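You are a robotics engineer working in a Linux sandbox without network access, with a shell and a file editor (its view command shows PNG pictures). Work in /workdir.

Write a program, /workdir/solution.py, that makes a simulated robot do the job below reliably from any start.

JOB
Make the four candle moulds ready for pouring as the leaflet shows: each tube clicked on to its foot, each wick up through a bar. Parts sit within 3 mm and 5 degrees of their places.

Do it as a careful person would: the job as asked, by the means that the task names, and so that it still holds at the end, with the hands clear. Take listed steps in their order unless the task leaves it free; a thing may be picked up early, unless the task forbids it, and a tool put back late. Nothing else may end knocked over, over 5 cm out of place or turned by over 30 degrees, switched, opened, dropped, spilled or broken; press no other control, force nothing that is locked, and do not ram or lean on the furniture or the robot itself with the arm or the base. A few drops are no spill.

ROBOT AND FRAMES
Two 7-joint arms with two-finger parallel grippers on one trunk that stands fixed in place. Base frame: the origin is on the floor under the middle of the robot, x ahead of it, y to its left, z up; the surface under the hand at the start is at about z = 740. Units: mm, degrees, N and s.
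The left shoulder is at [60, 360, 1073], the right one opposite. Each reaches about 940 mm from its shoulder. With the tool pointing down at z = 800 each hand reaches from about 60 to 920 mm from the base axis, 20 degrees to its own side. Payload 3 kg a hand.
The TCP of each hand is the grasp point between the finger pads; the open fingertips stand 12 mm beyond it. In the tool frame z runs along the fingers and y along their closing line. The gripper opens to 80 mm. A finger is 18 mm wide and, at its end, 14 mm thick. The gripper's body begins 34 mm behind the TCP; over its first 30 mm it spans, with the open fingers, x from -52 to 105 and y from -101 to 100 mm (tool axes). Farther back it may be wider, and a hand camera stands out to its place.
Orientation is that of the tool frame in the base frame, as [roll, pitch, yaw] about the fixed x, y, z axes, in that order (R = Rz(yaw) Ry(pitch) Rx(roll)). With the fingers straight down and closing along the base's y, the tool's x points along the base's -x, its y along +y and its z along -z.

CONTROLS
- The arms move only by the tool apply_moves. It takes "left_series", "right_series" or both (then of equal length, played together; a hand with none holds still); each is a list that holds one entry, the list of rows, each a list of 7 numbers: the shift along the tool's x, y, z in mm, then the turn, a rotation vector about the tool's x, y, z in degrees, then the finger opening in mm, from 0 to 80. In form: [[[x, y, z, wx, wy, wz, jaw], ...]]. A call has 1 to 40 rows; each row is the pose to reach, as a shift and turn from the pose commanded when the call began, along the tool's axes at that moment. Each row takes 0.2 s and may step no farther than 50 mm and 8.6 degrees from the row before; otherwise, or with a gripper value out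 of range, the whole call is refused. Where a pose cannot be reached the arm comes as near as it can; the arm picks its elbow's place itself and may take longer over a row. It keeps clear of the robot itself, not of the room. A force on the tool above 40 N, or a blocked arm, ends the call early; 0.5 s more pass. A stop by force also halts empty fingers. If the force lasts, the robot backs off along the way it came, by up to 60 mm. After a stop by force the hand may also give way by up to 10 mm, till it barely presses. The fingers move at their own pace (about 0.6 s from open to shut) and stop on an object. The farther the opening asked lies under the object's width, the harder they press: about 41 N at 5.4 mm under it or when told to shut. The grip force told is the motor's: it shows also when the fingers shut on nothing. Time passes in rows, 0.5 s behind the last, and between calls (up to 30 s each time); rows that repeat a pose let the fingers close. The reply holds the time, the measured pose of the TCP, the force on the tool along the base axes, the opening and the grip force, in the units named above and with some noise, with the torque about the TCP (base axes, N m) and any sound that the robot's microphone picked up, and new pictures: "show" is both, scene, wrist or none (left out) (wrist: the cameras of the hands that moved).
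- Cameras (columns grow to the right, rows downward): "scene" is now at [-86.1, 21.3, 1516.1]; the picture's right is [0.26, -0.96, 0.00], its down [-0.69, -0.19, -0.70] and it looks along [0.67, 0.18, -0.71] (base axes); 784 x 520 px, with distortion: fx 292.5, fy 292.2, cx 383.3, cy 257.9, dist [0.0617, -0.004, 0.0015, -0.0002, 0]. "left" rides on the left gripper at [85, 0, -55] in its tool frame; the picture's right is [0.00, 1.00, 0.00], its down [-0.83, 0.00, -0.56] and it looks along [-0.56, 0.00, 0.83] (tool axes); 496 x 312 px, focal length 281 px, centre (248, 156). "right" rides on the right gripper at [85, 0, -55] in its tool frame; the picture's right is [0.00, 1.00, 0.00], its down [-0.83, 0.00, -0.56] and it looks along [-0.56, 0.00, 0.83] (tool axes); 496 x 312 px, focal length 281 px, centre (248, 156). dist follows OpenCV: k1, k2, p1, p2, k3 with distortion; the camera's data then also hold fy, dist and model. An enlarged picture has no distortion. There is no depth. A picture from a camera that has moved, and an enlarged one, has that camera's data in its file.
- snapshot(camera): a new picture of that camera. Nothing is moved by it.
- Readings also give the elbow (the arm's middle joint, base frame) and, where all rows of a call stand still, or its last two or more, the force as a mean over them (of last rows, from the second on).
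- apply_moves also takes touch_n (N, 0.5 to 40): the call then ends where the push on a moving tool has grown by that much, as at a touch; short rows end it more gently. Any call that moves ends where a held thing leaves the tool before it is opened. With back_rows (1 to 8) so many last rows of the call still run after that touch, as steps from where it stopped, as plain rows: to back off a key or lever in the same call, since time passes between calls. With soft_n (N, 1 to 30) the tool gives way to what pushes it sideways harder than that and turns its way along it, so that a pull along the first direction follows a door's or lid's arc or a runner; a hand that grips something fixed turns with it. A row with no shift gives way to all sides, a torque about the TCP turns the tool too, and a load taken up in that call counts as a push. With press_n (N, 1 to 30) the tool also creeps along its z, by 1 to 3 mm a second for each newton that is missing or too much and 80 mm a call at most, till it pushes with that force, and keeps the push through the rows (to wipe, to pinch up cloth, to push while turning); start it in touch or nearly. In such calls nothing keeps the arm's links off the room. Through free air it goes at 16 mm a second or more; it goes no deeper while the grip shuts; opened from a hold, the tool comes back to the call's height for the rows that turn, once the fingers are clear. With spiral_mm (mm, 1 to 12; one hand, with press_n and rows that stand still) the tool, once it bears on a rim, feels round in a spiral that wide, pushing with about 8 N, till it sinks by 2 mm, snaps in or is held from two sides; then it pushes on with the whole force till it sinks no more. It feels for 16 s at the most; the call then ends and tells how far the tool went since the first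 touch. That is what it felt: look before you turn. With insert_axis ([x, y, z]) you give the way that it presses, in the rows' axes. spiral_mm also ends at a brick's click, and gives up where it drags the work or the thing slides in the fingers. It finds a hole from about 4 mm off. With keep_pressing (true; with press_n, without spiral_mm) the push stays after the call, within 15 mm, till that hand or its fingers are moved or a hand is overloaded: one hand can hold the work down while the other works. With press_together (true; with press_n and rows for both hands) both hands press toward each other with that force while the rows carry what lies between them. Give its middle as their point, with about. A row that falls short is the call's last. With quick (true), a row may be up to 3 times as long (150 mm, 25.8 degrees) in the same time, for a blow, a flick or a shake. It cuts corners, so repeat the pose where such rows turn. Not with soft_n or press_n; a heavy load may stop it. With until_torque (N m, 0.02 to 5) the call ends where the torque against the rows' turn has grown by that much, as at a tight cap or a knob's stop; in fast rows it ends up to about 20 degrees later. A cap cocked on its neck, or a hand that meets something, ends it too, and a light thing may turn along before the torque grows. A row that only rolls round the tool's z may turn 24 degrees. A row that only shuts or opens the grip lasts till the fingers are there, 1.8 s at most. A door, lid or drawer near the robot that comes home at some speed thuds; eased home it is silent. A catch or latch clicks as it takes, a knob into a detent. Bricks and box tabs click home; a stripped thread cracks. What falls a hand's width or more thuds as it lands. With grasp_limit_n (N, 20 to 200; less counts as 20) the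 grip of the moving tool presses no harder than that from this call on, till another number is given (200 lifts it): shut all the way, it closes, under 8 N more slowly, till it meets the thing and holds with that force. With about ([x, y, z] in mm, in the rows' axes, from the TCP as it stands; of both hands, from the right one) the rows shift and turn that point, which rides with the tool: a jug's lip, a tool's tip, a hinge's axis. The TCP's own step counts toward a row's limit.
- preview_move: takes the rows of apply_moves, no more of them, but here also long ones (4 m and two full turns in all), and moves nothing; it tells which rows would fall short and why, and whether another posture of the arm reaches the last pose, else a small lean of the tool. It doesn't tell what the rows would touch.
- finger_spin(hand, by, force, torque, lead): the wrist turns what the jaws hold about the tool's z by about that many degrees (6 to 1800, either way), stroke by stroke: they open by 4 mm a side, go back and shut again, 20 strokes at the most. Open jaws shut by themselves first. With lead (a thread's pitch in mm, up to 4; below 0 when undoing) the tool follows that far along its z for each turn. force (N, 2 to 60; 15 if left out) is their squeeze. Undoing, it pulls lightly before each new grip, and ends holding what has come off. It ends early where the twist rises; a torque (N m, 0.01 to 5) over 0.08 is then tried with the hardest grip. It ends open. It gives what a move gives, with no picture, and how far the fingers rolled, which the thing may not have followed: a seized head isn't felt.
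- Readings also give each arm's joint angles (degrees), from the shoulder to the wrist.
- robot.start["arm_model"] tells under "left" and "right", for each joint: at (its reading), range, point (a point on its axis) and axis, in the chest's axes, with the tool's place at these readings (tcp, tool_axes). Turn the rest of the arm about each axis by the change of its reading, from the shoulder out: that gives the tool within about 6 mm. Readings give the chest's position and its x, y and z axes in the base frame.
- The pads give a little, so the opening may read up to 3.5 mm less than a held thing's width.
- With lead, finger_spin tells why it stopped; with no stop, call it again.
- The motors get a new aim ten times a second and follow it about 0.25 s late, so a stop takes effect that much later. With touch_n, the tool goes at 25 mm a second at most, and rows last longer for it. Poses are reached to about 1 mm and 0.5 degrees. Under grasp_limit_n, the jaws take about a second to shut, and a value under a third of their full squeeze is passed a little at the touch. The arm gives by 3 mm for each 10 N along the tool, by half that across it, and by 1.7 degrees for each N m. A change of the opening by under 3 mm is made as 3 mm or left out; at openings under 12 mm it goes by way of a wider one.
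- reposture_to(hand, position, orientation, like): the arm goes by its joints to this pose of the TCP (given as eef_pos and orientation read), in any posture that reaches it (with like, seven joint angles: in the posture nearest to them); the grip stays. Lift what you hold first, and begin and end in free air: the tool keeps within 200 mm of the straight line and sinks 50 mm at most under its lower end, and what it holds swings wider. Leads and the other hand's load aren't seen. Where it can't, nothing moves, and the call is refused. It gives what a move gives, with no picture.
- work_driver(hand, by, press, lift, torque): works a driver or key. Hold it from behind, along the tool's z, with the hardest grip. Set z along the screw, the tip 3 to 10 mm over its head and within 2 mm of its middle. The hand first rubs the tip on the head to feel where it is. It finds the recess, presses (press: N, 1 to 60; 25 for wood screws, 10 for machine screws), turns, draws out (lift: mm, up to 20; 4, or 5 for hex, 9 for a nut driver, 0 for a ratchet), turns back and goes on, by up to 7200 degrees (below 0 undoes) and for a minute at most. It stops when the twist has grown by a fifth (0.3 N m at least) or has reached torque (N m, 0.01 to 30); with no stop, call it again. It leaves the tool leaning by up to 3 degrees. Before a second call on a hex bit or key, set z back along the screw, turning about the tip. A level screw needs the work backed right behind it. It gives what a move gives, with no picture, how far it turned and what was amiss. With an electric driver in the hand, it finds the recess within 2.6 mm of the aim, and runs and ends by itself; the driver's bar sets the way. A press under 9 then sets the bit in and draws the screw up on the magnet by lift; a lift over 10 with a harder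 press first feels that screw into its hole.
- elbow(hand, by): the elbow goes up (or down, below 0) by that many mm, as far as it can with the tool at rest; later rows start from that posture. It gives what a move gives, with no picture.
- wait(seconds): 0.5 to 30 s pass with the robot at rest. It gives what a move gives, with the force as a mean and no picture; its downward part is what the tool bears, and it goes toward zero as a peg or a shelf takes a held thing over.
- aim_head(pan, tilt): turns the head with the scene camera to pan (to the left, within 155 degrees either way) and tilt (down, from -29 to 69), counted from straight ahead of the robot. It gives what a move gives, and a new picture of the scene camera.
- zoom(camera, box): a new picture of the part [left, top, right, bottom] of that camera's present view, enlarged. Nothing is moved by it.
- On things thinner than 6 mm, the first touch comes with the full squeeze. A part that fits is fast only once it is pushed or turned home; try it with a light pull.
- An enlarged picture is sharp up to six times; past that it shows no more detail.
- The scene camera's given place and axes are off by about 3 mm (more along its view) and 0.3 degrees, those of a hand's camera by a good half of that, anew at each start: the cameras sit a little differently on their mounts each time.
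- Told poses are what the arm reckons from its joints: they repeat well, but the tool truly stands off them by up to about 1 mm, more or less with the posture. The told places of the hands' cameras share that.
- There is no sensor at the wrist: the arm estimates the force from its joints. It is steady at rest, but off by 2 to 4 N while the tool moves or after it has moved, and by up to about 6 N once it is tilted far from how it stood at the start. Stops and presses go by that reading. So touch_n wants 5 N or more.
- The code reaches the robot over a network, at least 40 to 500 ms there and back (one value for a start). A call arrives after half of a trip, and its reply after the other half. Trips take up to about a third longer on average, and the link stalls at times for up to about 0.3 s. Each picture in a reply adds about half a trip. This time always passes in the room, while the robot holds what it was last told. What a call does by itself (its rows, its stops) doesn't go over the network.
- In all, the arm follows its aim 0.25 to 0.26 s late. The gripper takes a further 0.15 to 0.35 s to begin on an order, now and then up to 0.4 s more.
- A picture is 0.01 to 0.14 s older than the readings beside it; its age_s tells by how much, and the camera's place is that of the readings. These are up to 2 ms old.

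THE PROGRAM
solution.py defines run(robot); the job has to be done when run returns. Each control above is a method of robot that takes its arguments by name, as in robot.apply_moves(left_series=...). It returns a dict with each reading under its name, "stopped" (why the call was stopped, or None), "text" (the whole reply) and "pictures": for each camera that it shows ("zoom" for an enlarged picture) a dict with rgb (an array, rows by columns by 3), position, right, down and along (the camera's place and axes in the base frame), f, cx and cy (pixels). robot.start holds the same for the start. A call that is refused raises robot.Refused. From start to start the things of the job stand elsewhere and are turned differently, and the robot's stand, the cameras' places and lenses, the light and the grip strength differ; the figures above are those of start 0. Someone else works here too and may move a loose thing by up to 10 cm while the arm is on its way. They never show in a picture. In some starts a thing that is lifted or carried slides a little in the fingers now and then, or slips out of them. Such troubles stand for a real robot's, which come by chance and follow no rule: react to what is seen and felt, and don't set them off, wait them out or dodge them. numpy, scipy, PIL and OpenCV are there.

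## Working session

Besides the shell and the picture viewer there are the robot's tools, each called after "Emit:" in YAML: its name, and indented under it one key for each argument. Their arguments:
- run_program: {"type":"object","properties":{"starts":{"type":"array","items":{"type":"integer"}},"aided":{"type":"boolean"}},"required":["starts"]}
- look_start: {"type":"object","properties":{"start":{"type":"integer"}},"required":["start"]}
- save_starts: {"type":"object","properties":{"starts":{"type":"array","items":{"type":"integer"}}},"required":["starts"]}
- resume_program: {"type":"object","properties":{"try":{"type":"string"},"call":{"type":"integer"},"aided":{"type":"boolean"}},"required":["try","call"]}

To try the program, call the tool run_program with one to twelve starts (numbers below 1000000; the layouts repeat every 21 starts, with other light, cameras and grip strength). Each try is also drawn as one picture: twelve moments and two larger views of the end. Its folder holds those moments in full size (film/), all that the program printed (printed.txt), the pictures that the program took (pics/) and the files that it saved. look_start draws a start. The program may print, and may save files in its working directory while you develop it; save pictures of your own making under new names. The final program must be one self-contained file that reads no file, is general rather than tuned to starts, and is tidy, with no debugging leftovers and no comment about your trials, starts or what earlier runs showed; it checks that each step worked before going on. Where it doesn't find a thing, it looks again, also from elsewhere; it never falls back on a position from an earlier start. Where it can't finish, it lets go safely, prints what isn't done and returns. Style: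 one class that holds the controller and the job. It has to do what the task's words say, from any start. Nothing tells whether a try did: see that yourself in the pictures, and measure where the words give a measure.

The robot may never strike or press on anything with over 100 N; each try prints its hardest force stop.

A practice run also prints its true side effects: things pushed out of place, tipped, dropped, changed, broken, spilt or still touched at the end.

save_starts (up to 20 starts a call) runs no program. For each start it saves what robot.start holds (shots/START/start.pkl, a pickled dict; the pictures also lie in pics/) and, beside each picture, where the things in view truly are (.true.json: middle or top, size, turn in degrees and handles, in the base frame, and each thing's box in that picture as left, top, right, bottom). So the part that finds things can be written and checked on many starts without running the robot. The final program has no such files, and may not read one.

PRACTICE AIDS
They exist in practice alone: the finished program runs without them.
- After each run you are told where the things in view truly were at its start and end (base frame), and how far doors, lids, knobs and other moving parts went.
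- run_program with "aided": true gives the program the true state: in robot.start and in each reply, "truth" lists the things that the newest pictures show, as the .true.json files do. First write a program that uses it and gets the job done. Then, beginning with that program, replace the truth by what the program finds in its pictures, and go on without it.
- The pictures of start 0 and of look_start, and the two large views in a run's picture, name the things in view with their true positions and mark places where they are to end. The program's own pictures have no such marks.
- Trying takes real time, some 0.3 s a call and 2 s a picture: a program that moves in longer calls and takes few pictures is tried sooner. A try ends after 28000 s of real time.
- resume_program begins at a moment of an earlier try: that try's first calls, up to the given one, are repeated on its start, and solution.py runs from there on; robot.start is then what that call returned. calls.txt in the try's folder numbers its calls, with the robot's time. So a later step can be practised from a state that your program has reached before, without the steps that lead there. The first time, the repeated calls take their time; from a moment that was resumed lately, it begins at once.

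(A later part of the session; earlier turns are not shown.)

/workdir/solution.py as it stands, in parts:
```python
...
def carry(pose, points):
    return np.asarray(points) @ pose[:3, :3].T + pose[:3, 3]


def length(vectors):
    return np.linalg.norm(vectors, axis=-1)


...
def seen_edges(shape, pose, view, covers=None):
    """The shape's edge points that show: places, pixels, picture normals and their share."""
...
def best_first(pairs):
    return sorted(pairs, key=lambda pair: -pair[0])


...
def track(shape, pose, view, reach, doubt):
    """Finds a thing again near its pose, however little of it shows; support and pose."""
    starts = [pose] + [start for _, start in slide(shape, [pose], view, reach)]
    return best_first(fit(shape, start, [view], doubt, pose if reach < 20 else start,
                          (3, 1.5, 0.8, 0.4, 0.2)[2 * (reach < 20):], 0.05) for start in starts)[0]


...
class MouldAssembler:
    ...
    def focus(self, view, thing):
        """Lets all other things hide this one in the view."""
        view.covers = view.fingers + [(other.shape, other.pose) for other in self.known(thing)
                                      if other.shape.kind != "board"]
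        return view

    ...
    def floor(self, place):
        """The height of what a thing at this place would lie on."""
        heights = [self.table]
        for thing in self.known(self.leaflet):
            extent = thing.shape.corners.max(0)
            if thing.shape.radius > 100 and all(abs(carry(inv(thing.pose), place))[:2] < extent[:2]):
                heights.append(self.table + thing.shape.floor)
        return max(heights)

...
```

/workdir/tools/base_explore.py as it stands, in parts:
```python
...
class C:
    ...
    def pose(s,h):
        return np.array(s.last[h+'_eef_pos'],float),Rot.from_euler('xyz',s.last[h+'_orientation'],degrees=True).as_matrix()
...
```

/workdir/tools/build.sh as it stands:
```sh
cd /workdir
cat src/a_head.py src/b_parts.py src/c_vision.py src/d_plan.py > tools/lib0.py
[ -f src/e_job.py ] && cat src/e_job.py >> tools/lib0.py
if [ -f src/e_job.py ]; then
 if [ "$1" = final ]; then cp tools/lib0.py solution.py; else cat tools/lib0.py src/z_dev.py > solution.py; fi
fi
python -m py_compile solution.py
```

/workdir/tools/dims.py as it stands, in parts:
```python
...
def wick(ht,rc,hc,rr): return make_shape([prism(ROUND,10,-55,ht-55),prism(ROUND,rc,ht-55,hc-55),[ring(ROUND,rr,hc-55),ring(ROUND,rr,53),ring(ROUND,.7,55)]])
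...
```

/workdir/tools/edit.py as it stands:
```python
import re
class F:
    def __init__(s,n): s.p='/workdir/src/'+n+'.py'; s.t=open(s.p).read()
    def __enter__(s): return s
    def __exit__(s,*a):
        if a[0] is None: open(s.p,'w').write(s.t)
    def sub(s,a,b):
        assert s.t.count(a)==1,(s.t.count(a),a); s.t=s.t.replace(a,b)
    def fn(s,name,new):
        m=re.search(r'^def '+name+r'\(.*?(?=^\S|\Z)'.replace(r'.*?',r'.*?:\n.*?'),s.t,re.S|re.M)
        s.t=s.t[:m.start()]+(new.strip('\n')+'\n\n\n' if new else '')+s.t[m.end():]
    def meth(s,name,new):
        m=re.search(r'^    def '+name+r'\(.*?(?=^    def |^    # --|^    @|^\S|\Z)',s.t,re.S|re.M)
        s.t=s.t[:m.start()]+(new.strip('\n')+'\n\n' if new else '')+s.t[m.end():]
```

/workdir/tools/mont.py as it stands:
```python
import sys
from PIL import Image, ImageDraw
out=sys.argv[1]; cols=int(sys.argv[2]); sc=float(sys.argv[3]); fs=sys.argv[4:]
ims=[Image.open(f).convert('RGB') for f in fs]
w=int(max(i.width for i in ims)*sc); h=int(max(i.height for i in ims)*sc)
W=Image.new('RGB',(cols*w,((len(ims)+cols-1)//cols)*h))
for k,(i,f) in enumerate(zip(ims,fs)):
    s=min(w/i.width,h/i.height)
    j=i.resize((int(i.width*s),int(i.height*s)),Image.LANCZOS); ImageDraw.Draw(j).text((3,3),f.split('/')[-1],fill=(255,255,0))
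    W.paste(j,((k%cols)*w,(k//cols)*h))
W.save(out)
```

```bash
cd /workdir && sed -n 100p src/c_vision.py; for n in 248 412 695 799; do sed -n ${n}p src/e_job.py; done; python - <<'EOF'
import ast,re
t=open('solution.py').read()
tree=ast.parse(t)
names=[n.name for n in ast.walk(tree) if isinstance(n,ast.FunctionDef)]
for n in tree.body:
    if isinstance(n,ast.Assign):
        for x in ast.walk(n.targets[0]):
            if isinstance(x,ast.Name): names.append(x.id)
print([n for n in names if len(re.findall(r'\b'+n+r'\b',t))<2])
# unused locals / args
for f in ast.walk(tree):
    if isinstance(f,ast.FunctionDef):
        st={x.id for x in ast.walk(f) if isinstance(x,ast.Name) and isinstance(x.ctx,ast.Store)}|{a.arg for a in f.args.args}
        ld={x.id for x in ast.walk(f) if isinstance(x,ast.Name) and isinstance(x.ctx,ast.Load)}
        u=st-ld-{'_'}
        if u: print(f.name,u)
EOF
```

```text
        *found, shares = zip(*(seen_edges(*member, view, view.covers + members[:i] + members[i + 1:])
            if thing.shape.radius > 100 and all(abs(carry(inv(thing.pose), place))[:2] < extent[:2]):
        rated = best_first((min(length(points - spot).min(), 120) - length(spot - (520, 0)) / 8, spot)
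            if track(wick.shape, wick.pose, self.focus(view, wick), 3, (2,) * 3 + (0.1,) * 3)[0] < 0.2:
        """Looks at the finished moulds from the side; a bar that is off its place is loose again."""
['__init__']
```

```bash
cd /workdir && sed -n 92,106p src/c_vision.py
```

```text
    sides = tube.hulls[0][:-2]
    return np.all(np.array(ends) @ sides[:, :3].T < sides[:, 3] - wall, (0, 2))


def seen_edges(shape, pose, view, covers=None):
    """The shape's edge points that show: places, pixels, picture normals and their share."""
    if shape.kind == "group":
        members = [(member, pose @ place) for member, place in shape.members]
        *found, shares = zip(*(seen_edges(*member, view, view.covers + members[:i] + members[i + 1:])
                               for i, member in enumerate(members)))
        return *map(np.vstack, found), max(shares)
    eye = view.camera[:3, 3]
    edges = shape.edges
    to_eye = (eye - pose[:3, 3]) @ pose[:3, :3] - edges[:, :3]
    first, second = (np.einsum("ij,ij->i", to_eye, edges[:, i:i + 3]) > 0 for i in (6, 9))
```

```bash
cd /workdir && cat > /tmp/e.py <<'EOF'
import sys; sys.path.insert(0,'tools')
from edit import F
with F('c_vision') as f:
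    f.sub('''        *found, shares = zip(*(seen_edges(*member, view, view.covers + members[:i] + members[i + 1:])
                               for i, member in enumerate(members)))
''','''        *found, shares = zip(*(
            seen_edges(*member, view, view.covers + members[:i] + members[i + 1:])
            for i, member in enumerate(members)))
''')
with F('e_job') as f:
    f.sub('''            extent = thing.shape.corners.max(0)
            if thing.shape.radius > 100 and all(abs(carry(inv(thing.pose), place))[:2] < extent[:2]):
''','''            inside = abs(carry(inv(thing.pose), place)) < thing.shape.corners.max(0)
            if thing.shape.radius > 100 and all(inside[:2]):
''')
    f.sub('''        rated = best_first((min(length(points - spot).min(), 120) - length(spot - (520, 0)) / 8, spot)
                           for spot in spots if length(spot - thing.pose[:2, 3]) > 60)
''','''        rated = best_first(
            (min(length(points - spot).min(), 120) - length(spot - (520, 0)) / 8, spot)
            for spot in spots if length(spot - thing.pose[:2, 3]) > 60)
''')
    f.sub('''            if track(wick.shape, wick.pose, self.focus(view, wick), 3, (2,) * 3 + (0.1,) * 3)[0] < 0.2:
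''','''            self.focus(view, wick)
            if track(wick.shape, wick.pose, view, 3, (2, 2, 2, 0.1, 0.1, 0.1))[0] < 0.2:
''')
    f.sub('''"""Looks at the finished moulds from the side; a bar that is off its place is loose again."""''','''"""Looks at the finished moulds from the side; a bar off its place is loose again."""''')
EOF
python /tmp/e.py && bash tools/build.sh final && awk 'length>100' solution.py
```

```text
(no output)
```

Emit:
run_program:
  starts: [112,105]

```text
start 112: the program ran to its end; ended at 947 s after 593 calls; force stops 0; side effects: none; picture: runs/024_start112/film.png
truly, at the start (base frame, mm): mould base middle [765.0, 130.0, 752.0], turned -90.0 degrees; slim mould foot middle [802.0, 519.0, 761.0], turned -87.0 degrees; tabbed wick middle [667.0, 517.0, 806.0], turned -78.0 degrees; wick bar middle [585.0, 254.0, 745.0], turned -144.0 degrees; square mould foot middle [914.0, 429.0, 761.0], turned 111.0 degrees; tabbed wick middle [679.0, 462.0, 806.0], turned -78.0 degrees; wick bar middle [622.0, 119.0, 745.0], turned 44.0 degrees; hexagon mould foot middle [795.0, 389.0, 761.0], turned -91.0 degrees; tabbed wick middle [690.0, 407.0, 806.0], turned -78.0 degrees; wick bar middle [648.0, -27.0, 745.0], turned -100.0 degrees; wide mould foot middle [891.0, 596.0, 760.0], turned -23.0 degrees; tabbed wick middle [702.0, 352.0, 806.0], turned -78.0 degrees; wick bar middle [665.0, -320.0, 753.0], turned 142.0 degrees; slim mould tube middle [949.0, -330.0, 758.0], turned -147.0 degrees; square mould tube middle [823.0, -82.0, 789.0], turned -35.0 degrees; hexagon mould tube middle [745.0, -110.0, 784.0], turned -100.0 degrees
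truly, at the end (base frame, mm): mould base middle [765.0, 130.0, 752.0], turned -90.0 degrees; slim mould foot middle [769.0, 254.0, 769.0], turned -128.0 degrees; tabbed wick middle [770.0, 254.0, 833.0], turned -99.0 degrees; wick bar middle [770.0, 174.0, 861.0], turned 90.0 degrees; square mould foot middle [770.0, 173.0, 769.0], turned -180.0 degrees; tabbed wick middle [770.0, 174.0, 833.0], turned -97.0 degrees; wick bar middle [771.0, 92.0, 851.0], turned -90.0 degrees; hexagon mould foot middle [770.0, 91.0, 769.0], turned -150.0 degrees; tabbed wick middle [770.0, 91.0, 833.0], turned -92.0 degrees; wick bar middle [769.0, 7.0, 841.0], turned -90.0 degrees; wide mould foot middle [770.0, 7.0, 769.0], turned 102.0 degrees; tabbed wick middle [769.0, 8.0, 833.0], turned -109.0 degrees; wick bar middle [771.0, 253.0, 875.0], turned 90.0 degrees; slim mould tube middle [769.0, 254.0, 822.0], turned 116.0 degrees; square mould tube middle [770.0, 173.0, 815.0], turned 0.0 degrees; hexagon mould tube middle [770.0, 91.0, 810.0], turned -150.0 degrees
All four moulds are ready.

start 105: the program ran to its end; ended at 1024 s after 575 calls; force stops 0; side effects: none; picture: runs/024_start105/film.png
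truly, at the start (base frame, mm): mould base middle [765.0, 80.0, 752.0], turned -90.0 degrees; slim mould foot middle [765.0, 448.0, 761.0], turned -78.0 degrees; tabbed wick middle [667.0, 467.0, 806.0], turned -78.0 degrees; wick bar middle [857.0, -376.0, 750.0], turned -94.0 degrees; square mould foot middle [948.0, 341.0, 758.0], turned -122.0 degrees; tabbed wick middle [679.0, 412.0, 806.0], turned -78.0 degrees; wick bar middle [608.0, -148.0, 753.0], turned -153.0 degrees; hexagon mould foot middle [852.0, 371.0, 761.0], turned 10.0 degrees; tabbed wick middle [690.0, 357.0, 806.0], turned -78.0 degrees; wick bar middle [612.0, 15.0, 745.0], turned 111.0 degrees; wide mould foot middle [840.0, 555.0, 760.0], turned -12.0 degrees; tabbed wick middle [702.0, 302.0, 806.0], turned -78.0 degrees; wick bar middle [782.0, -423.0, 745.0], turned -27.0 degrees; slim mould tube middle [917.0, -277.0, 796.0], turned -1.0 degrees; square mould tube middle [819.0, -123.0, 789.0], turned 122.0 degrees; hexagon mould tube middle [766.0, -194.0, 784.0], turned -78.0 degrees
truly, at the end (base frame, mm): mould base middle [765.0, 80.0, 752.0], turned -90.0 degrees; slim mould foot middle [770.0, 203.0, 769.0], turned -79.0 degrees; tabbed wick middle [771.0, 204.0, 833.0], turned -94.0 degrees; wick bar middle [770.0, 123.0, 861.0], turned -90.0 degrees; square mould foot middle [770.0, 123.0, 769.0], turned -180.0 degrees; tabbed wick middle [770.0, 123.0, 833.0], turned -92.0 degrees; wick bar middle [769.0, 42.0, 851.0], turned 90.0 degrees; hexagon mould foot middle [770.0, 42.0, 769.0], turned -30.0 degrees; tabbed wick middle [769.0, 42.0, 833.0], turned -109.0 degrees; wick bar middle [770.0, -42.0, 841.0], turned -90.0 degrees; wide mould foot middle [770.0,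 -43.0, 769.0], turned -83.0 degrees; tabbed wick middle [770.0, -43.0, 833.0], turned -135.0 degrees; wick bar middle [771.0, 203.0, 875.0], turned 90.0 degrees; slim mould tube middle [770.0, 203.0, 822.0], turned 165.0 degrees; square mould tube middle [770.0, 123.0, 815.0], turned 90.0 degrees; hexagon mould tube middle [770.0, 42.0, 810.0], turned -150.0 degrees
tube of the hexagon mould: it slipped out of the fingers
All four moulds are ready.
```

View /workdir/runs/024_start112/film.png

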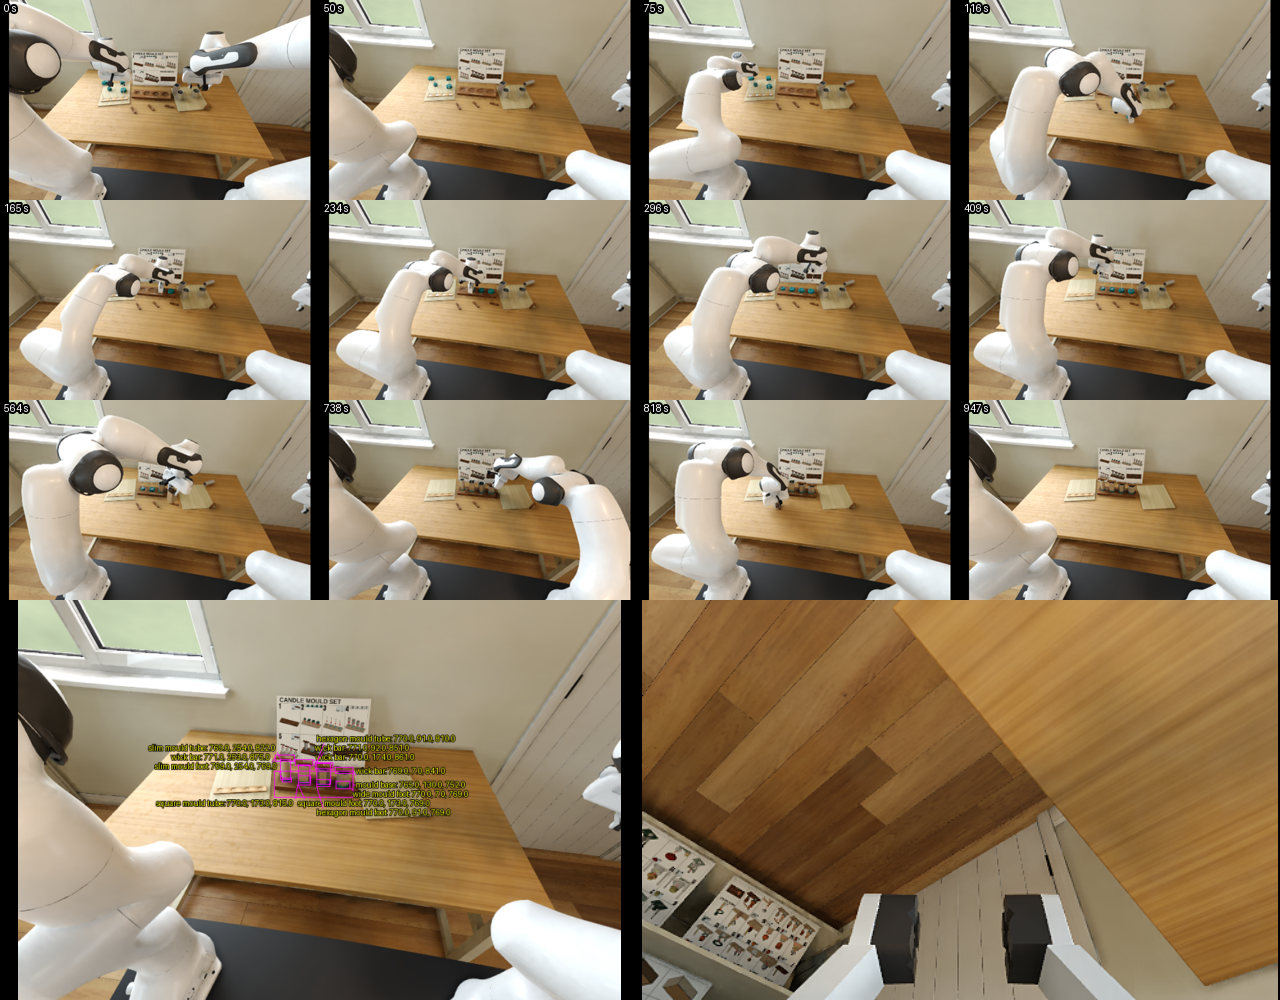

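```bash
cd /workdir; ls runs/024_start112 runs/024_start112/film; cp solution.py /workdir/final_v1.py
```

```text
runs/024_start112:
calls.txt
film
film.png
pics
printed.txt
solution.py

runs/024_start112/film:
00_0s.png
01_50s.png
02_75s.png
03_116s.png
04_165s.png
05_234s.png
06_296s.png
07_409s.png
08_564s.png
09_738s.png
10_818s.png
11_947s.png
```

```bash
cd /workdir && bash tools/build.sh && tail -3 solution.py && df -h /workdir | tail -1
```

```text
        print('END t%.0f calls %d cpu %.0f'%(j.state['t'],_D.calls,time.process_time()))
    except Exception: traceback.print_exc(file=sys.stdout)
    sys.stdout=out
/dev/vda        252G  7.5G   74G  10% /
```

Emit:
run_program:
  starts: [145,129,146,141,142,138,140,143]
  aided: true

```text
start 145: the program ran to its end; ended at 1145 s after 802 calls; force stops 0; side effects: none; picture: runs/025_start145/film.png
truly, at the start (base frame, mm): mould base middle [715.0, 180.0, 752.0], turned -90.0 degrees; slim mould foot middle [688.0, 553.0, 761.0], turned -175.0 degrees; tabbed wick middle [617.0, 567.0, 806.0], turned -78.0 degrees; wick bar middle [852.0, -240.0, 753.0], turned -37.0 degrees; square mould foot middle [545.0, 661.0, 753.0], turned 29.0 degrees; tabbed wick middle [629.0, 512.0, 806.0], turned -78.0 degrees; wick bar middle [880.0, -181.0, 751.0], turned -50.0 degrees; hexagon mould foot middle [718.0, 486.0, 761.0], turned 106.0 degrees; tabbed wick middle [640.0, 457.0, 806.0], turned -78.0 degrees; wick bar middle [559.0, 85.0, 745.0], turned 107.0 degrees; wide mould foot middle [798.0, 621.0, 761.0], turned -163.0 degrees; tabbed wick middle [652.0, 402.0, 806.0], turned -78.0 degrees; wick bar middle [608.0, 145.0, 745.0], turned 92.0 degrees; slim mould tube middle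 [660.0, -315.0, 788.0], turned 136.0 degrees; square mould tube middle [779.0, -72.0, 789.0], turned -29.0 degrees; hexagon mould tube middle [715.0, -94.0, 784.0], turned -78.0 degrees
truly, at the end (base frame, mm): mould base middle [715.0, 180.0, 752.0], turned -90.0 degrees; slim mould foot middle [721.0, 303.0, 769.0], turned 156.0 degrees; tabbed wick middle [721.0, 303.0, 833.0], turned -92.0 degrees; wick bar middle [852.0, -240.0, 753.0], turned -37.0 degrees; square mould foot middle [720.0, 224.0, 769.0], turned 0.0 degrees; tabbed wick middle [765.0, 184.0, 766.0], turned -75.0 degrees; wick bar middle [721.0, 304.0, 875.0], turned -91.0 degrees; hexagon mould foot middle [720.0, 142.0, 769.0], turned 150.0 degrees; tabbed wick middle [720.0, 141.0, 833.0], turned -99.0 degrees; wick bar middle [720.0, 142.0, 851.0], turned -90.0 degrees; wide mould foot middle [720.0, 57.0, 769.0], turned 141.0 degrees; tabbed wick middle [720.0, 56.0, 833.0], turned -109.0 degrees; wick bar middle [719.0, 56.0, 841.0], turned -90.0 degrees; slim mould tube middle [721.0, 303.0, 822.0], turned -142.0 degrees; square mould tube middle [439.0, -1.0, 781.0], turned -136.0 degrees; hexagon mould tube middle [720.0, 142.0, 810.0], turned -150.0 degrees

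start 129: the program ran to its end; ended at 884 s after 567 calls; force stops 0; side effects: none; picture: runs/025_start129/film.png
truly, at the start (base frame, mm): mould base middle [715.0, 130.0, 752.0], turned -90.0 degrees; slim mould foot middle [696.0, 468.0, 761.0], turned 48.0 degrees; tabbed wick middle [631.0, 523.0, 806.0], turned -81.0 degrees; wick bar middle [643.0, -149.0, 753.0], turned -78.0 degrees; square mould foot middle [571.0, 432.0, 759.0], turned 93.0 degrees; tabbed wick middle [640.0, 467.0, 806.0], turned -81.0 degrees; wick bar middle [561.0, -101.0, 753.0], turned -177.0 degrees; hexagon mould foot middle [738.0, 367.0, 761.0], turned 109.0 degrees; tabbed wick middle [649.0, 412.0, 806.0], turned -81.0 degrees; wick bar middle [526.0, 240.0, 745.0], turned 154.0 degrees; wide mould foot middle [913.0, 600.0, 753.0], turned 102.0 degrees; tabbed wick middle [657.0, 357.0, 806.0], turned -81.0 degrees; wick bar middle [847.0, -256.0, 753.0], turned -119.0 degrees; slim mould tube middle [806.0, -19.0, 788.0], turned -98.0 degrees; square mould tube middle [794.0, -132.0, 789.0], turned -50.0 degrees; hexagon mould tube middle [710.0, -113.0, 784.0], turned -150.0 degrees
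truly, at the end (base frame, mm): mould base middle [715.0, 130.0, 752.0], turned -90.0 degrees; slim mould foot middle [720.0, 253.0, 769.0], turned 94.0 degrees; tabbed wick middle [721.0, 253.0, 833.0], turned -118.0 degrees; wick bar middle [720.0, 9.0, 841.0], turned -89.0 degrees; square mould foot middle [720.0, 173.0, 769.0], turned 0.0 degrees; tabbed wick middle [720.0, 174.0, 833.0], turned -107.0 degrees; wick bar middle [721.0, 173.0, 861.0], turned 90.0 degrees; hexagon mould foot middle [720.0, 91.0, 769.0], turned 89.0 degrees; tabbed wick middle [720.0, 92.0, 833.0], turned -99.0 degrees; wick bar middle [720.0, 92.0, 851.0], turned 90.0 degrees; wide mould foot middle [720.0, 8.0, 769.0], turned -118.0 degrees; tabbed wick middle [720.0, 8.0, 833.0], turned -112.0 degrees; wick bar middle [721.0, 253.0, 875.0], turned -90.0 degrees; slim mould tube middle [720.0, 253.0, 822.0], turned 30.0 degrees; square mould tube middle [720.0, 173.0, 815.0], turned -90.0 degrees; hexagon mould tube middle [720.0, 91.0, 810.0], turned 149.0 degrees

start 146: the program ran to its end; ended at 938 s after 565 calls; force stops 0; side effects: none; picture: runs/025_start146/film.png
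truly, at the start (base frame, mm): mould base middle [672.0, 173.0, 752.0], turned 37.0 degrees; slim mould foot middle [677.0, 553.0, 761.0], turned 60.0 degrees; tabbed wick middle [613.0, 566.0, 806.0], turned -75.0 degrees; wick bar middle [623.0, -283.0, 753.0], turned -1.0 degrees; square mould foot middle [861.0, 488.0, 761.0], turned 55.0 degrees; tabbed wick middle [627.0, 512.0, 806.0], turned -75.0 degrees; wick bar middle [644.0, -93.0, 753.0], turned 125.0 degrees; hexagon mould foot middle [753.0, 432.0, 761.0], turned 109.0 degrees; tabbed wick middle [641.0, 457.0, 806.0], turned -75.0 degrees; wick bar middle [602.0, -217.0, 753.0], turned 47.0 degrees; wide mould foot middle [767.0, 621.0, 761.0], turned 120.0 degrees; tabbed wick middle [655.0, 403.0, 806.0], turned -75.0 degrees; wick bar middle [842.0, -234.0, 753.0], turned -89.0 degrees; slim mould tube middle [930.0, -244.0, 758.0], turned -111.0 degrees; square mould tube middle [803.0, -75.0, 789.0], turned -78.0 degrees; hexagon mould tube middle [711.0, -47.0, 784.0], turned 32.0 degrees
truly, at the end (base frame, mm): mould base middle [672.0, 173.0, 752.0], turned 37.0 degrees; slim mould foot middle [571.0, 103.0, 769.0], turned 27.0 degrees; wick bar middle [636.0, 151.0, 861.0], turned -143.0 degrees; square mould foot middle [635.0, 151.0, 769.0], turned 127.0 degrees; tabbed wick middle [635.0, 151.0, 833.0], turned -112.0 degrees; wick bar middle [766.0, 252.0, 841.0], turned 37.0 degrees; hexagon mould foot middle [700.0, 201.0, 769.0], turned 97.0 degrees; tabbed wick middle [699.0, 201.0, 833.0], turned -101.0 degrees; wick bar middle [700.0, 201.0, 851.0], turned -143.0 degrees; wide mould foot middle [767.0, 253.0, 769.0], turned 96.0 degrees; tabbed wick middle [766.0, 253.0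, 833.0], turned -92.0 degrees; wick bar middle [571.0, 102.0, 875.0], turned 37.0 degrees; slim mould tube middle [571.0, 103.0, 822.0], turned -5.0 degrees; square mould tube middle [635.0, 151.0, 815.0], turned -53.0 degrees; hexagon mould tube middle [700.0, 201.0, 810.0], turned 157.0 degrees; wide mould tube middle [767.0, 253.0, 805.0], turned -99.0 degrees

start 141: the program ran to its end; ended at 1075 s after 599 calls; force stops 0; side effects: none; picture: runs/025_start141/film.png
truly, at the start (base frame, mm): mould base middle [765.0, 230.0, 752.0], turned -90.0 degrees; slim mould foot middle [789.0, 589.0, 761.0], turned 135.0 degrees; tabbed wick middle [667.0, 617.0, 806.0], turned -78.0 degrees; wick bar middle [795.0, -219.0, 752.0], turned 113.0 degrees; square mould foot middle [896.0, 511.0, 761.0], turned -103.0 degrees; tabbed wick middle [679.0, 562.0, 806.0], turned -78.0 degrees; wick bar middle [551.0, -190.0, 745.0], turned -52.0 degrees; hexagon mould foot middle [818.0, 508.0, 761.0], turned 105.0 degrees; tabbed wick middle [690.0, 507.0, 806.0], turned -78.0 degrees; wick bar middle [658.0, 226.0, 745.0], turned 56.0 degrees; wide mould foot middle [881.0, 688.0, 761.0], turned 49.0 degrees; tabbed wick middle [702.0, 452.0, 806.0], turned -78.0 degrees; wick bar middle [650.0, 100.0, 745.0], turned 113.0 degrees; slim mould tube middle [872.0, -148.0, 796.0], turned 143.0 degrees; square mould tube middle [853.0, -25.0, 789.0], turned -78.0 degrees; hexagon mould tube middle [744.0, -22.0, 784.0], turned 141.0 degrees
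truly, at the end (base frame, mm): mould base middle [765.0, 230.0, 752.0], turned -90.0 degrees; slim mould foot middle [770.0, 353.0, 769.0], turned 110.0 degrees; tabbed wick middle [770.0, 353.0, 833.0], turned -103.0 degrees; wick bar middle [771.0, 191.0, 851.0], turned -90.0 degrees; square mould foot middle [770.0, 273.0, 769.0], turned -180.0 degrees; tabbed wick middle [770.0, 274.0, 833.0], turned -91.0 degrees; wick bar middle [771.0, 274.0, 861.0], turned -90.0 degrees; hexagon mould foot middle [770.0, 191.0, 769.0], turned 90.0 degrees; tabbed wick middle [771.0, 191.0, 833.0], turned -107.0 degrees; wick bar middle [771.0, 352.0, 875.0], turned -90.0 degrees; wide mould foot middle [770.0, 108.0, 769.0], turned 156.0 degrees; tabbed wick middle [770.0, 108.0, 833.0], turned -102.0 degrees; wick bar middle [770.0, 107.0, 841.0], turned -90.0 degrees; slim mould tube middle [770.0, 353.0, 822.0], turned -86.0 degrees; square mould tube middle [770.0, 273.0, 815.0], turned 0.0 degrees; hexagon mould tube middle [770.0, 191.0, 810.0], turned -150.0 degrees

start 142: the program ran to its end; ended at 882 s after 533 calls; force stops 0; side effects: none; picture: runs/025_start142/film.png
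truly, at the start (base frame, mm): mould base middle [715.0, 180.0, 752.0], turned -90.0 degrees; slim mould foot middle [715.0, 562.0, 761.0], turned -165.0 degrees; tabbed wick middle [617.0, 566.0, 806.0], turned -78.0 degrees; wick bar middle [558.0, 283.0, 745.0], turned -11.0 degrees; square mould foot middle [935.0, 446.0, 753.0], turned 134.0 degrees; tabbed wick middle [629.0, 512.0, 806.0], turned -78.0 degrees; wick bar middle [417.0, 71.0, 745.0], turned 32.0 degrees; hexagon mould foot middle [765.0, 431.0, 761.0], turned 99.0 degrees; tabbed wick middle [640.0, 457.0, 806.0], turned -78.0 degrees; wick bar middle [608.0, -268.0, 753.0], turned -115.0 degrees; wide mould foot middle [827.0, 560.0, 761.0], turned -155.0 degrees; tabbed wick middle [652.0, 402.0, 806.0], turned -78.0 degrees; wick bar middle [561.0, 156.0, 745.0], turned -146.0 degrees; slim mould tube middle [607.0, 15.0, 788.0], turned 18.0 degrees; square mould tube middle [758.0, -32.0, 789.0], turned 125.0 degrees; hexagon mould tube middle [686.0, -48.0, 784.0], turned -67.0 degrees
truly, at the end (base frame, mm): mould base middle [715.0, 180.0, 752.0], turned -90.0 degrees; slim mould foot middle [721.0, 303.0, 769.0], turned 113.0 degrees; tabbed wick middle [721.0, 303.0, 833.0], turned -92.0 degrees; wick bar middle [719.0, 141.0, 851.0], turned -90.0 degrees; square mould foot middle [720.0, 223.0, 769.0], turned -180.0 degrees; tabbed wick middle [720.0, 223.0, 833.0], turned -107.0 degrees; wick bar middle [720.0, 223.0, 861.0], turned -90.0 degrees; hexagon mould foot middle [720.0, 141.0, 769.0], turned 30.0 degrees; tabbed wick middle [720.0, 141.0, 833.0], turned -99.0 degrees; wick bar middle [720.0, 303.0, 875.0], turned 90.0 degrees; wide mould foot middle [720.0, 57.0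, 769.0], turned 82.0 degrees; tabbed wick middle [720.0, 57.0, 833.0], turned -113.0 degrees; wick bar middle [719.0, 57.0, 841.0], turned 90.0 degrees; slim mould tube middle [721.0, 303.0, 822.0], turned 53.0 degrees; square mould tube middle [720.0, 223.0, 815.0], turned -180.0 degrees; hexagon mould tube middle [720.0, 141.0, 810.0], turned -30.0 degrees

start 138: the program ran to its end; ended at 1043 s after 625 calls; force stops 0; side effects: none; picture: runs/025_start138/film.png
truly, at the start (base frame, mm): mould base middle [715.0, 130.0, 752.0], turned -90.0 degrees; slim mould foot middle [724.0, 494.0, 761.0], turned -80.0 degrees; tabbed wick middle [627.0, 518.0, 806.0], turned -80.0 degrees; wick bar middle [623.0, 215.0, 745.0], turned -78.0 degrees; square mould foot middle [609.0, 342.0, 761.0], turned -170.0 degrees; tabbed wick middle [636.0, 462.0, 806.0], turned -80.0 degrees; wick bar middle [582.0, -34.0, 745.0], turned -33.0 degrees; hexagon mould foot middle [739.0, 406.0, 761.0], turned -80.0 degrees; tabbed wick middle [646.0, 407.0, 806.0], turned -80.0 degrees; wick bar middle [823.0, -173.0, 753.0], turned -5.0 degrees; wide mould foot middle [743.0, 602.0, 758.0], turned -18.0 degrees; tabbed wick middle [655.0, 352.0, 806.0], turned -80.0 degrees; wick bar middle [546.0, -386.0, 745.0], turned -163.0 degrees; slim mould tube middle [835.0, -246.0, 796.0], turned 163.0 degrees; square mould tube middle [800.0, -128.0, 789.0], turned -78.0 degrees; hexagon mould tube middle [694.0, -125.0, 784.0], turned 76.0 degrees
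truly, at the end (base frame, mm): mould base middle [715.0, 130.0, 752.0], turned -90.0 degrees; slim mould foot middle [721.0, 253.0, 769.0], turned -112.0 degrees; tabbed wick middle [721.0, 253.0, 833.0], turned -112.0 degrees; wick bar middle [720.0, 91.0, 851.0], turned -90.0 degrees; square mould foot middle [721.0, 173.0, 769.0], turned 90.0 degrees; tabbed wick middle [721.0, 172.0, 833.0], turned -112.0 degrees; wick bar middle [720.0, 8.0, 841.0], turned 91.0 degrees; hexagon mould foot middle [720.0, 91.0, 769.0], turned -150.0 degrees; tabbed wick middle [719.0, 91.0, 833.0], turned -96.0 degrees; wick bar middle [720.0, 252.0, 875.0], turned 90.0 degrees; wide mould foot middle [720.0, 7.0, 769.0], turned -151.0 degrees; tabbed wick middle [720.0, 7.0, 833.0], turned -107.0 degrees; wick bar middle [721.0, 172.0, 861.0], turned 90.0 degrees; slim mould tube middle [721.0, 253.0, 822.0], turned -106.0 degrees; square mould tube middle [721.0, 173.0, 815.0], turned -90.0 degrees; hexagon mould tube middle [720.0, 91.0, 810.0], turned 150.0 degrees

start 140: the program ran to its end; ended at 850 s after 523 calls; force stops 0; side effects: none; picture: runs/025_start140/film.png
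truly, at the start (base frame, mm): mould base middle [715.0, 180.0, 752.0], turned -90.0 degrees; slim mould foot middle [669.0, 537.0, 761.0], turned -10.0 degrees; tabbed wick middle [617.0, 567.0, 806.0], turned -78.0 degrees; wick bar middle [582.0, -81.0, 753.0], turned -152.0 degrees; square mould foot middle [563.0, 250.0, 753.0], turned -34.0 degrees; tabbed wick middle [629.0, 512.0, 806.0], turned -78.0 degrees; wick bar middle [659.0, -369.0, 745.0], turned 17.0 degrees; hexagon mould foot middle [734.0, 460.0, 761.0], turned -78.0 degrees; tabbed wick middle [640.0, 457.0, 806.0], turned -78.0 degrees; wick bar middle [560.0, 75.0, 745.0], turned -133.0 degrees; wide mould foot middle [841.0, 634.0, 760.0], turned -152.0 degrees; tabbed wick middle [652.0, 402.0, 806.0], turned -78.0 degrees; wick bar middle [514.0, -219.0, 745.0], turned -102.0 degrees; slim mould tube middle [820.0, -167.0, 796.0], turned 22.0 degrees; square mould tube middle [782.0, -23.0, 789.0], turned -106.0 degrees; hexagon mould tube middle [715.0, -94.0, 784.0], turned -78.0 degrees
truly, at the end (base frame, mm): mould base middle [715.0, 180.0, 752.0], turned -90.0 degrees; slim mould foot middle [720.0, 303.0, 769.0], turned 0.0 degrees; wick bar middle [720.0, 141.0, 851.0], turned 90.0 degrees; square mould foot middle [720.0, 224.0, 769.0], turned -90.0 degrees; wick bar middle [719.0, 303.0, 875.0], turned -90.0 degrees; hexagon mould foot middle [720.0, 142.0, 769.0], turned -150.0 degrees; tabbed wick middle [720.0, 142.0, 833.0], turned -106.0 degrees; wick bar middle [721.0, 57.0, 841.0], turned -90.0 degrees; wide mould foot middle [721.0, 57.0, 769.0], turned 63.0 degrees; tabbed wick middle [720.0, 58.0, 833.0], turned -109.0 degrees; wick bar middle [720.0, 224.0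, 861.0], turned -90.0 degrees; slim mould tube middle [720.0, 303.0, 822.0], turned 167.0 degrees; square mould tube middle [720.0, 224.0, 815.0], turned -90.0 degrees; hexagon mould tube middle [720.0, 142.0, 810.0], turned 150.0 degrees; wide mould tube middle [721.0, 57.0, 805.0], turned -35.0 degrees

start 143: the program ran to its end; ended at 724 s after 490 calls; force stops 0; side effects: none; picture: runs/025_start143/film.png
truly, at the start (base frame, mm): mould base middle [715.0, 280.0, 752.0], turned -90.0 degrees; slim mould foot middle [720.0, 649.0, 761.0], turned -79.0 degrees; tabbed wick middle [622.0, 670.0, 806.0], turned -79.0 degrees; wick bar middle [629.0, -112.0, 753.0], turned -163.0 degrees; square mould foot middle [806.0, 275.0, 753.0], turned 20.0 degrees; tabbed wick middle [632.0, 615.0, 806.0], turned -79.0 degrees; wick bar middle [611.0, -191.0, 753.0], turned -129.0 degrees; hexagon mould foot middle [768.0, 531.0, 761.0], turned -70.0 degrees; tabbed wick middle [643.0, 560.0, 806.0], turned -79.0 degrees; wick bar middle [366.0, 241.0, 745.0], turned 74.0 degrees; wide mould foot middle [546.0, 678.0, 759.0], turned -53.0 degrees; tabbed wick middle [653.0, 505.0, 806.0], turned -79.0 degrees; wick bar middle [565.0, 46.0, 753.0], turned 30.0 degrees; slim mould tube middle [661.0, -250.0, 758.0], turned 13.0 degrees; square mould tube middle [774.0, 41.0, 789.0], turned 169.0 degrees; hexagon mould tube middle [715.0, 6.0, 784.0], turned -78.0 degrees
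truly, at the end (base frame, mm): mould base middle [715.0, 280.0, 752.0], turned -90.0 degrees; slim mould foot middle [720.0, 403.0, 769.0], turned -18.0 degrees; wick bar middle [720.0, 323.0, 861.0], turned 91.0 degrees; square mould foot middle [719.0, 323.0, 769.0], turned -90.0 degrees; wick bar middle [719.0, 403.0, 875.0], turned 91.0 degrees; hexagon mould foot middle [720.0, 241.0, 769.0], turned -150.0 degrees; tabbed wick middle [720.0, 241.0, 833.0], turned -120.0 degrees; wick bar middle [719.0, 241.0, 851.0], turned 90.0 degrees; wide mould foot middle [719.0, 158.0, 769.0], turned -77.0 degrees; tabbed wick middle [719.0, 158.0, 833.0], turned -108.0 degrees; wick bar middle [719.0, 157.0, 841.0], turned -90.0 degrees; slim mould tube middle [720.0, 403.0, 822.0], turned -169.0 degrees; square mould tube middle [719.0, 323.0, 815.0], turned 0.0 degrees; hexagon mould tube middle [720.0, 241.0, 810.0], turned -90.0 degrees; wide mould tube middle [719.0, 158.0, 805.0], turned 170.0 degrees
```

```bash
cd /workdir; tools/sm 145 129 146 141 142 138 140 143 | grep -v REFUSED
```

```text
#### 145
!!! c297 tube of the square mould: it does not go home
!!! c432 wick of the square mould: it is nowhere to be seen
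!!! c539 wick of the square mould: the left arm has no clear way
!!! c550 wick of the square mould: the left arm has no clear way
!!! c564 wick of the square mould: the left arm has no clear way
!!! c578 wick of the square mould: the left arm has no clear way
!!! c592 wick of the square mould: the left arm has no clear way
!!! c606 wick of the square mould: the left arm has no clear way
 inspect 1.3 mm 0.3 deg
Not done: wick of the square mould tube of the square mould bar of the square mould
END t1145 calls 800 cpu 187
#### 129
!!! c136 foot of the slim mould: it slipped out of the fingers
 inspect 1.4 mm 0.4 deg
END t884 calls 566 cpu 94
#### 146
!!! c340 tube of the slim mould: its seat is not where it was
 inspect 1.5 mm 0.6 deg
 inspect 1.3 mm 1.2 deg
 inspect 1.5 mm 0.6 deg
END t938 calls 563 cpu 83
#### 141
!!! c464 bar of the hexagon mould: the fingers did not close on it
 inspect 1.0 mm 0.5 deg
 inspect 1.2 mm 0.5 deg
 inspect 1.7 mm 0.9 deg
 inspect 1.5 mm 0.5 deg
END t1074 calls 597 cpu 87
#### 142
 c100 l 21 {'press_n': 7 'insert_axis': [-0.6996633405133654 -0.12897599743219076 0.7027349443624175]} at [872.5 467.4 783.2] d[0.7 -1.9 0] r[-0.3 -0.3 -0.2] F [0.3 -0.9 6.8] gap 80.0 
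END t882 calls 533 cpu 86
#### 138
!!! c92 foot of the square mould: it slipped out of the fingers
 inspect 1.2 mm 0.8 deg
!!! c491 bar of the square mould: it slipped out of the fingers
 inspect 1.7 mm 0.8 deg
END t1043 calls 625 cpu 100
#### 140
END t850 calls 520 cpu 82
#### 143
END t724 calls 488 cpu 77
```

```bash
cd /workdir && cat tools/lg tools/sec; tools/lg 145 | awk '/== tube of the square/{f=1} f{print} /c432/{if(f) exit}' | cut -c1-200 | head -90
```

```text
#!/bin/bash
# lg START [grep args]: newest log of that start
d=$(ls -d /workdir/runs/*_start$1 | tail -1); shift
sed 's/  */ /g; s/\[ /[/g; s/ \]/]/g; s/\. / /g; s/\.\]/]/g; s/-0 /0 /g; s/-0\]/0]/g; s/,//g; s/stopped in row [0-9]* ([a-z ]*): the force on the tool changed by as much as was asked[^[]*/TOUCH /; s/TRUE err/E/; s/{.touch_n.: /T/' $d/log.txt
#!/bin/bash
# sec START 'pattern' [nth]: one section of the log
/workdir/tools/lg $1 | awk -v p="$2" -v n="${3:-1}" '/^==/{on=($0~p && ++k==n)} on' | sed 's/tilt/t/g; s/ yaw/ y/g' | cut -c1-${W:-170}
== tube of the square mould t436 call 297 cpu56
 plan left cost3.4 direct w42 pick [778 -71 832 -20 0 4] place [719 224 857 -20 -4 20] 0.5s
 identify tube 0.82 [779.6 -71.7 789] tilt0.0 yaw-28.5 d[0.3 -0.4 0] r[0 0 -0.2] E[0.6 0.3 0] yaw-29 tilt0 #094
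 plan left cost3.4 direct w42 pick [779 -71 832 -20 0 3] place [719 224 857 -20 -4 20] 0.5s
 settle tube 0.80 [779.5 -71.5 789] tilt0.0 yaw-28.6 d[-0.1 0.1 0] r[0 0 0] E[0.5 0.5 0] yaw-29 tilt0 #095
 fit tube 0.82 [779.4 -71.4 789] tilt0.0 yaw-28.6 d[-0.1 0.1 0] r[0 0 0] E[0.4 0.6 0] yaw-29 tilt0 #096
 c307 l 13 T12} at [778.3 -71.5 831.8] d[-0.2 -0.6 -0.1] r[0.2 -0.2 0.3] F [1.0 -0.3 0.3] gap 54.2 
 c308 l 2 at [778.3 -71.5 831.9] d[0 0 0.1] r[-0.1 0 0] F [1.0 0.1 0.3] gap 41.8 
 in_hand tube 0.74 [720 223.6 949.7] tilt0.3 yaw-0.2 d[-0.1 0 -0.1] r[-0.1 0.2 0] E[0 0.6 -0.3] yaw0 tilt0 #097
 track group 0.72 [715.1 180.4 752.1] tilt0.0 yaw-90.1 d[0.3 -0.8 0.1] r[0 0 0] E[0.1 0.4 0.1] yaw-90 tilt0 #098
 in_hand tube 0.75 [719.8 222.6 831.8] tilt0.2 yaw-0.0 d[0.1 0.2 0.1] r[0 0 0] E[-0.2 0.6 -0.2] yaw0 tilt0 #099
 track group 0.65 [715 180.3 752.2] tilt0.0 yaw-90.0 d[-0.1 -0.1 0.2] r[0 0 0] E[0 0.3 0.2] yaw-90 tilt0 #100
 c323 l 19 T7} at [719.7 222.2 867.4] d[0.8 -0.8 17.7] r[-0.5 -0.8 -0.1] F [0.6 -1.8 1.7] gap 41.8 part z824.5 TOUCH 
 height 9.8
 in_hand tube 0.71 [721.1 222.5 948.8] tilt0.3 yaw-0.0 d[0 -0.3 0] r[-0.1 0.1 0] E[0.1 -0.5 -0.2] yaw0 tilt0 #101
 track group 0.72 [714.8 180.2 752.1] tilt0.0 yaw-90.1 d[-0.2 -0.2 0] r[0 0 0] E[-0.2 0.2 0.1] yaw-90 tilt0 #102
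 in_hand tube 0.75 [720.3 223.3 832] tilt0.3 yaw-0.1 d[-0.2 0.1 0.1] r[0 -0.2 0] E[0.3 0.3 0] yaw0 tilt0 #103
 track group 0.68 [715.1 180.5 752.2] tilt0.0 yaw-90.0 d[0.2 0.3 0.2] r[0 0 0] E[0.1 0.5 0.2] yaw-90 tilt0 #104
 c338 l 19 T7} at [719 223.3 867.4] d[0.1 -0.2 17.6] r[-0.4 -0.5 -0.3] F [0.6 -1.9 1.3] gap 41.8 part z824.4 TOUCH 
 height 9.7
 in_hand tube 0.71 [720.1 223.6 949.5] tilt0.0 yaw0.1 d[0.1 0.1 0] r[0.1 0.2 0] E[0.1 0.6 -0.5] yaw0 tilt0 #105
 track group 0.70 [714.9 180.3 752.1] tilt0.0 yaw-90.1 d[-0.1 -0.2 0] r[0 0 0] E[-0.1 0.3 0.1] yaw-90 tilt0 #106
 in_hand tube 0.78 [720.1 223.1 831.9] tilt0.1 yaw0.1 d[-0.3 -0.2 0] r[-0.1 -0.1 0] E[0.1 0.1 -0.1] yaw0 tilt0 #107
 track group 0.68 [715.1 180.4 752.3] tilt0.0 yaw-90.1 d[0.2 0.1 0.3] r[0 0 0] E[0.1 0.4 0.3] yaw-90 tilt0 #108
 c352 l 19 T7} at [719.5 222.9 867] d[0.8 -0.6 17.2] r[-0.4 -0.4 0] F [1.3 -1.2 2.3] gap 41.8 part z824.2 TOUCH 
 height 9.3
!!! c297 tube of the square mould: it does not go home
 at c353 None []
 in_hand tube 0.80 [440.1 1.2 808.8] tilt0.1 yaw-134.9 d[0.2 -0.2 0.1] r[0 0 0] E[1.1 0.2 -0.2] yaw-135 tilt0 #109
 c359 l 13 T7} at [440.7 0.3 823.8] d[-0.4 -0.4 4.7] r[0 -0.1 -0.4] F [0.7 -0.2 1.5] gap 41.8 part z780.8 TOUCH 
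 height -3.2
 c360 l 2 at [440.8 0.3 823.8] d[0.1 0 0] r[0 0 0] F [0.4 -0.2 1.6] gap 48.8 
 stock c373 #110 
 stock c378 #111 
 stock c387 #112 
 stock c393 #113 bar[851 -238 754]t16
 stock c401 #114 bar[563 85 745]t0(E4)
 stock c407 #115 
 stock c415 #116 
 stock c423 #117 
 stock c429 #118 
 identify wick 0.25 [725.1 219.1 839.2] tilt12.4 yaw-90.7 d[4.9 -4.3 5.9] r[6.4 10.6 0] E[6.1 78.1 6.2] yaw-99 tilt0 #119
== wick of the square mould t620 call 432 cpu87
 stock c441 #120 
 stock c447 #121 
 stock c455 #122 
 stock c461 #123 
 stock c469 #124 
 stock c477 #125 
 stock c483 #126 
!!! c432 wick of the square mould: it is nowhere to be seen
```

```bash
cd /workdir && tools/sec 145 'wick of the square' 1; cd runs/025_start145/o; python ../../../tools/mont.py /tmp/m.png 3 0.42 097.jpg 099.jpg 101.jpg 103.jpg 105.jpg 107.jpg 111.jpg 119.jpg 092.jpg
```

```text
== wick of the square mould t272 call 188 cpu43
 plan left cost0.0 direct w3 pick [625 512 830 0 0 -5] place [721 223 868 0 0 -4] 0.5s
 identify wick 0.71 [629 512.3 806] t0.0 y-31.5 d[4 0.4 11] r[0 0 -27] E[0 0.3 0] y-78 t0 #062
 plan left cost0.0 direct w3 pick [629 512 841 0 0 -1] place [721 223 868 0 0 -4] 0.5s
 settle wick 0.70 [629.1 512.3 806] t0.0 y-31.5 d[0.1 0 0] r[0 0 0] E[0.1 0.3 0] y-78 t0 #063
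 fit wick 0.69 [629.2 512.3 806] t0.0 y-31.5 d[0.1 0 0] r[0 0 0] E[0.2 0.3 0] y-78 t0 #064
 c195 l 12 T12} at [628.6 512.4 840.2] d[-0.6 0.1 -0.8] r[0 0.1 -0.3] F [0.3 1.2 0.6] gap 15.5 
 c196 l 2 at [628.6 512.4 840.3] d[0 0 0.1] r[0 0 0] F [0.2 1.2 0.7] gap 2.2 
 in_hand wick 0.74 [720.4 221.6 858.2] t0.1 y-60.1 d[0 0.1 0] r[0.1 0 0] E[0.4 0.6 0.2] y-107 t0 #065
 track group 0.50 [715.4 180.6 752.2] t0.0 y-90.2 d[0.1 0.3 0.2] r[0 0 0] E[0.4 0.6 0.2] y-90 t0 #066
 in_hand wick 0.74 [719.7 223.6 844.9] t0.2 y-60.1 d[0 0.2 0] r[0 0.1 0] E[0.7 0.6 -0.1] y-107 t0 #067
 track group 0.50 [715.3 180.8 752.2] t0.0 y-90.1 d[-0.1 0.2 0.1] r[0 0 0] E[0.3 0.8 0.2] y-90 t0 #068
 c211 l 15 T7} at [719.9 223.8 867.2] d[0.2 0.1 7.7] r[-0.1 0.1 0] F [2.3 0.0 -0.7] gap 2.2 part z832.9 TOUCH 
 height -0.2
 c212 l 2 at [719.9 223.8 867.2] d[0 0 0] r[0 0 0] F [2.3 -0.3 -0.9] gap 15.2 
 track group 0.51 [715.5 180.7 752.2] t0.0 y-90.1 d[0.2 -0.1 0.2] r[0 0 0] E[0.5 0.7 0.2] y-90 t0 #069
 track wick 0.68 [720.2 223.9 833.2] t0.1 y-60.1 d[-0.3 0.1 0] r[-0.1 0 0] E[0.2 -0.1 0.2] y-107 t0 #070
 inspect 0.4 mm 0.1 deg
```

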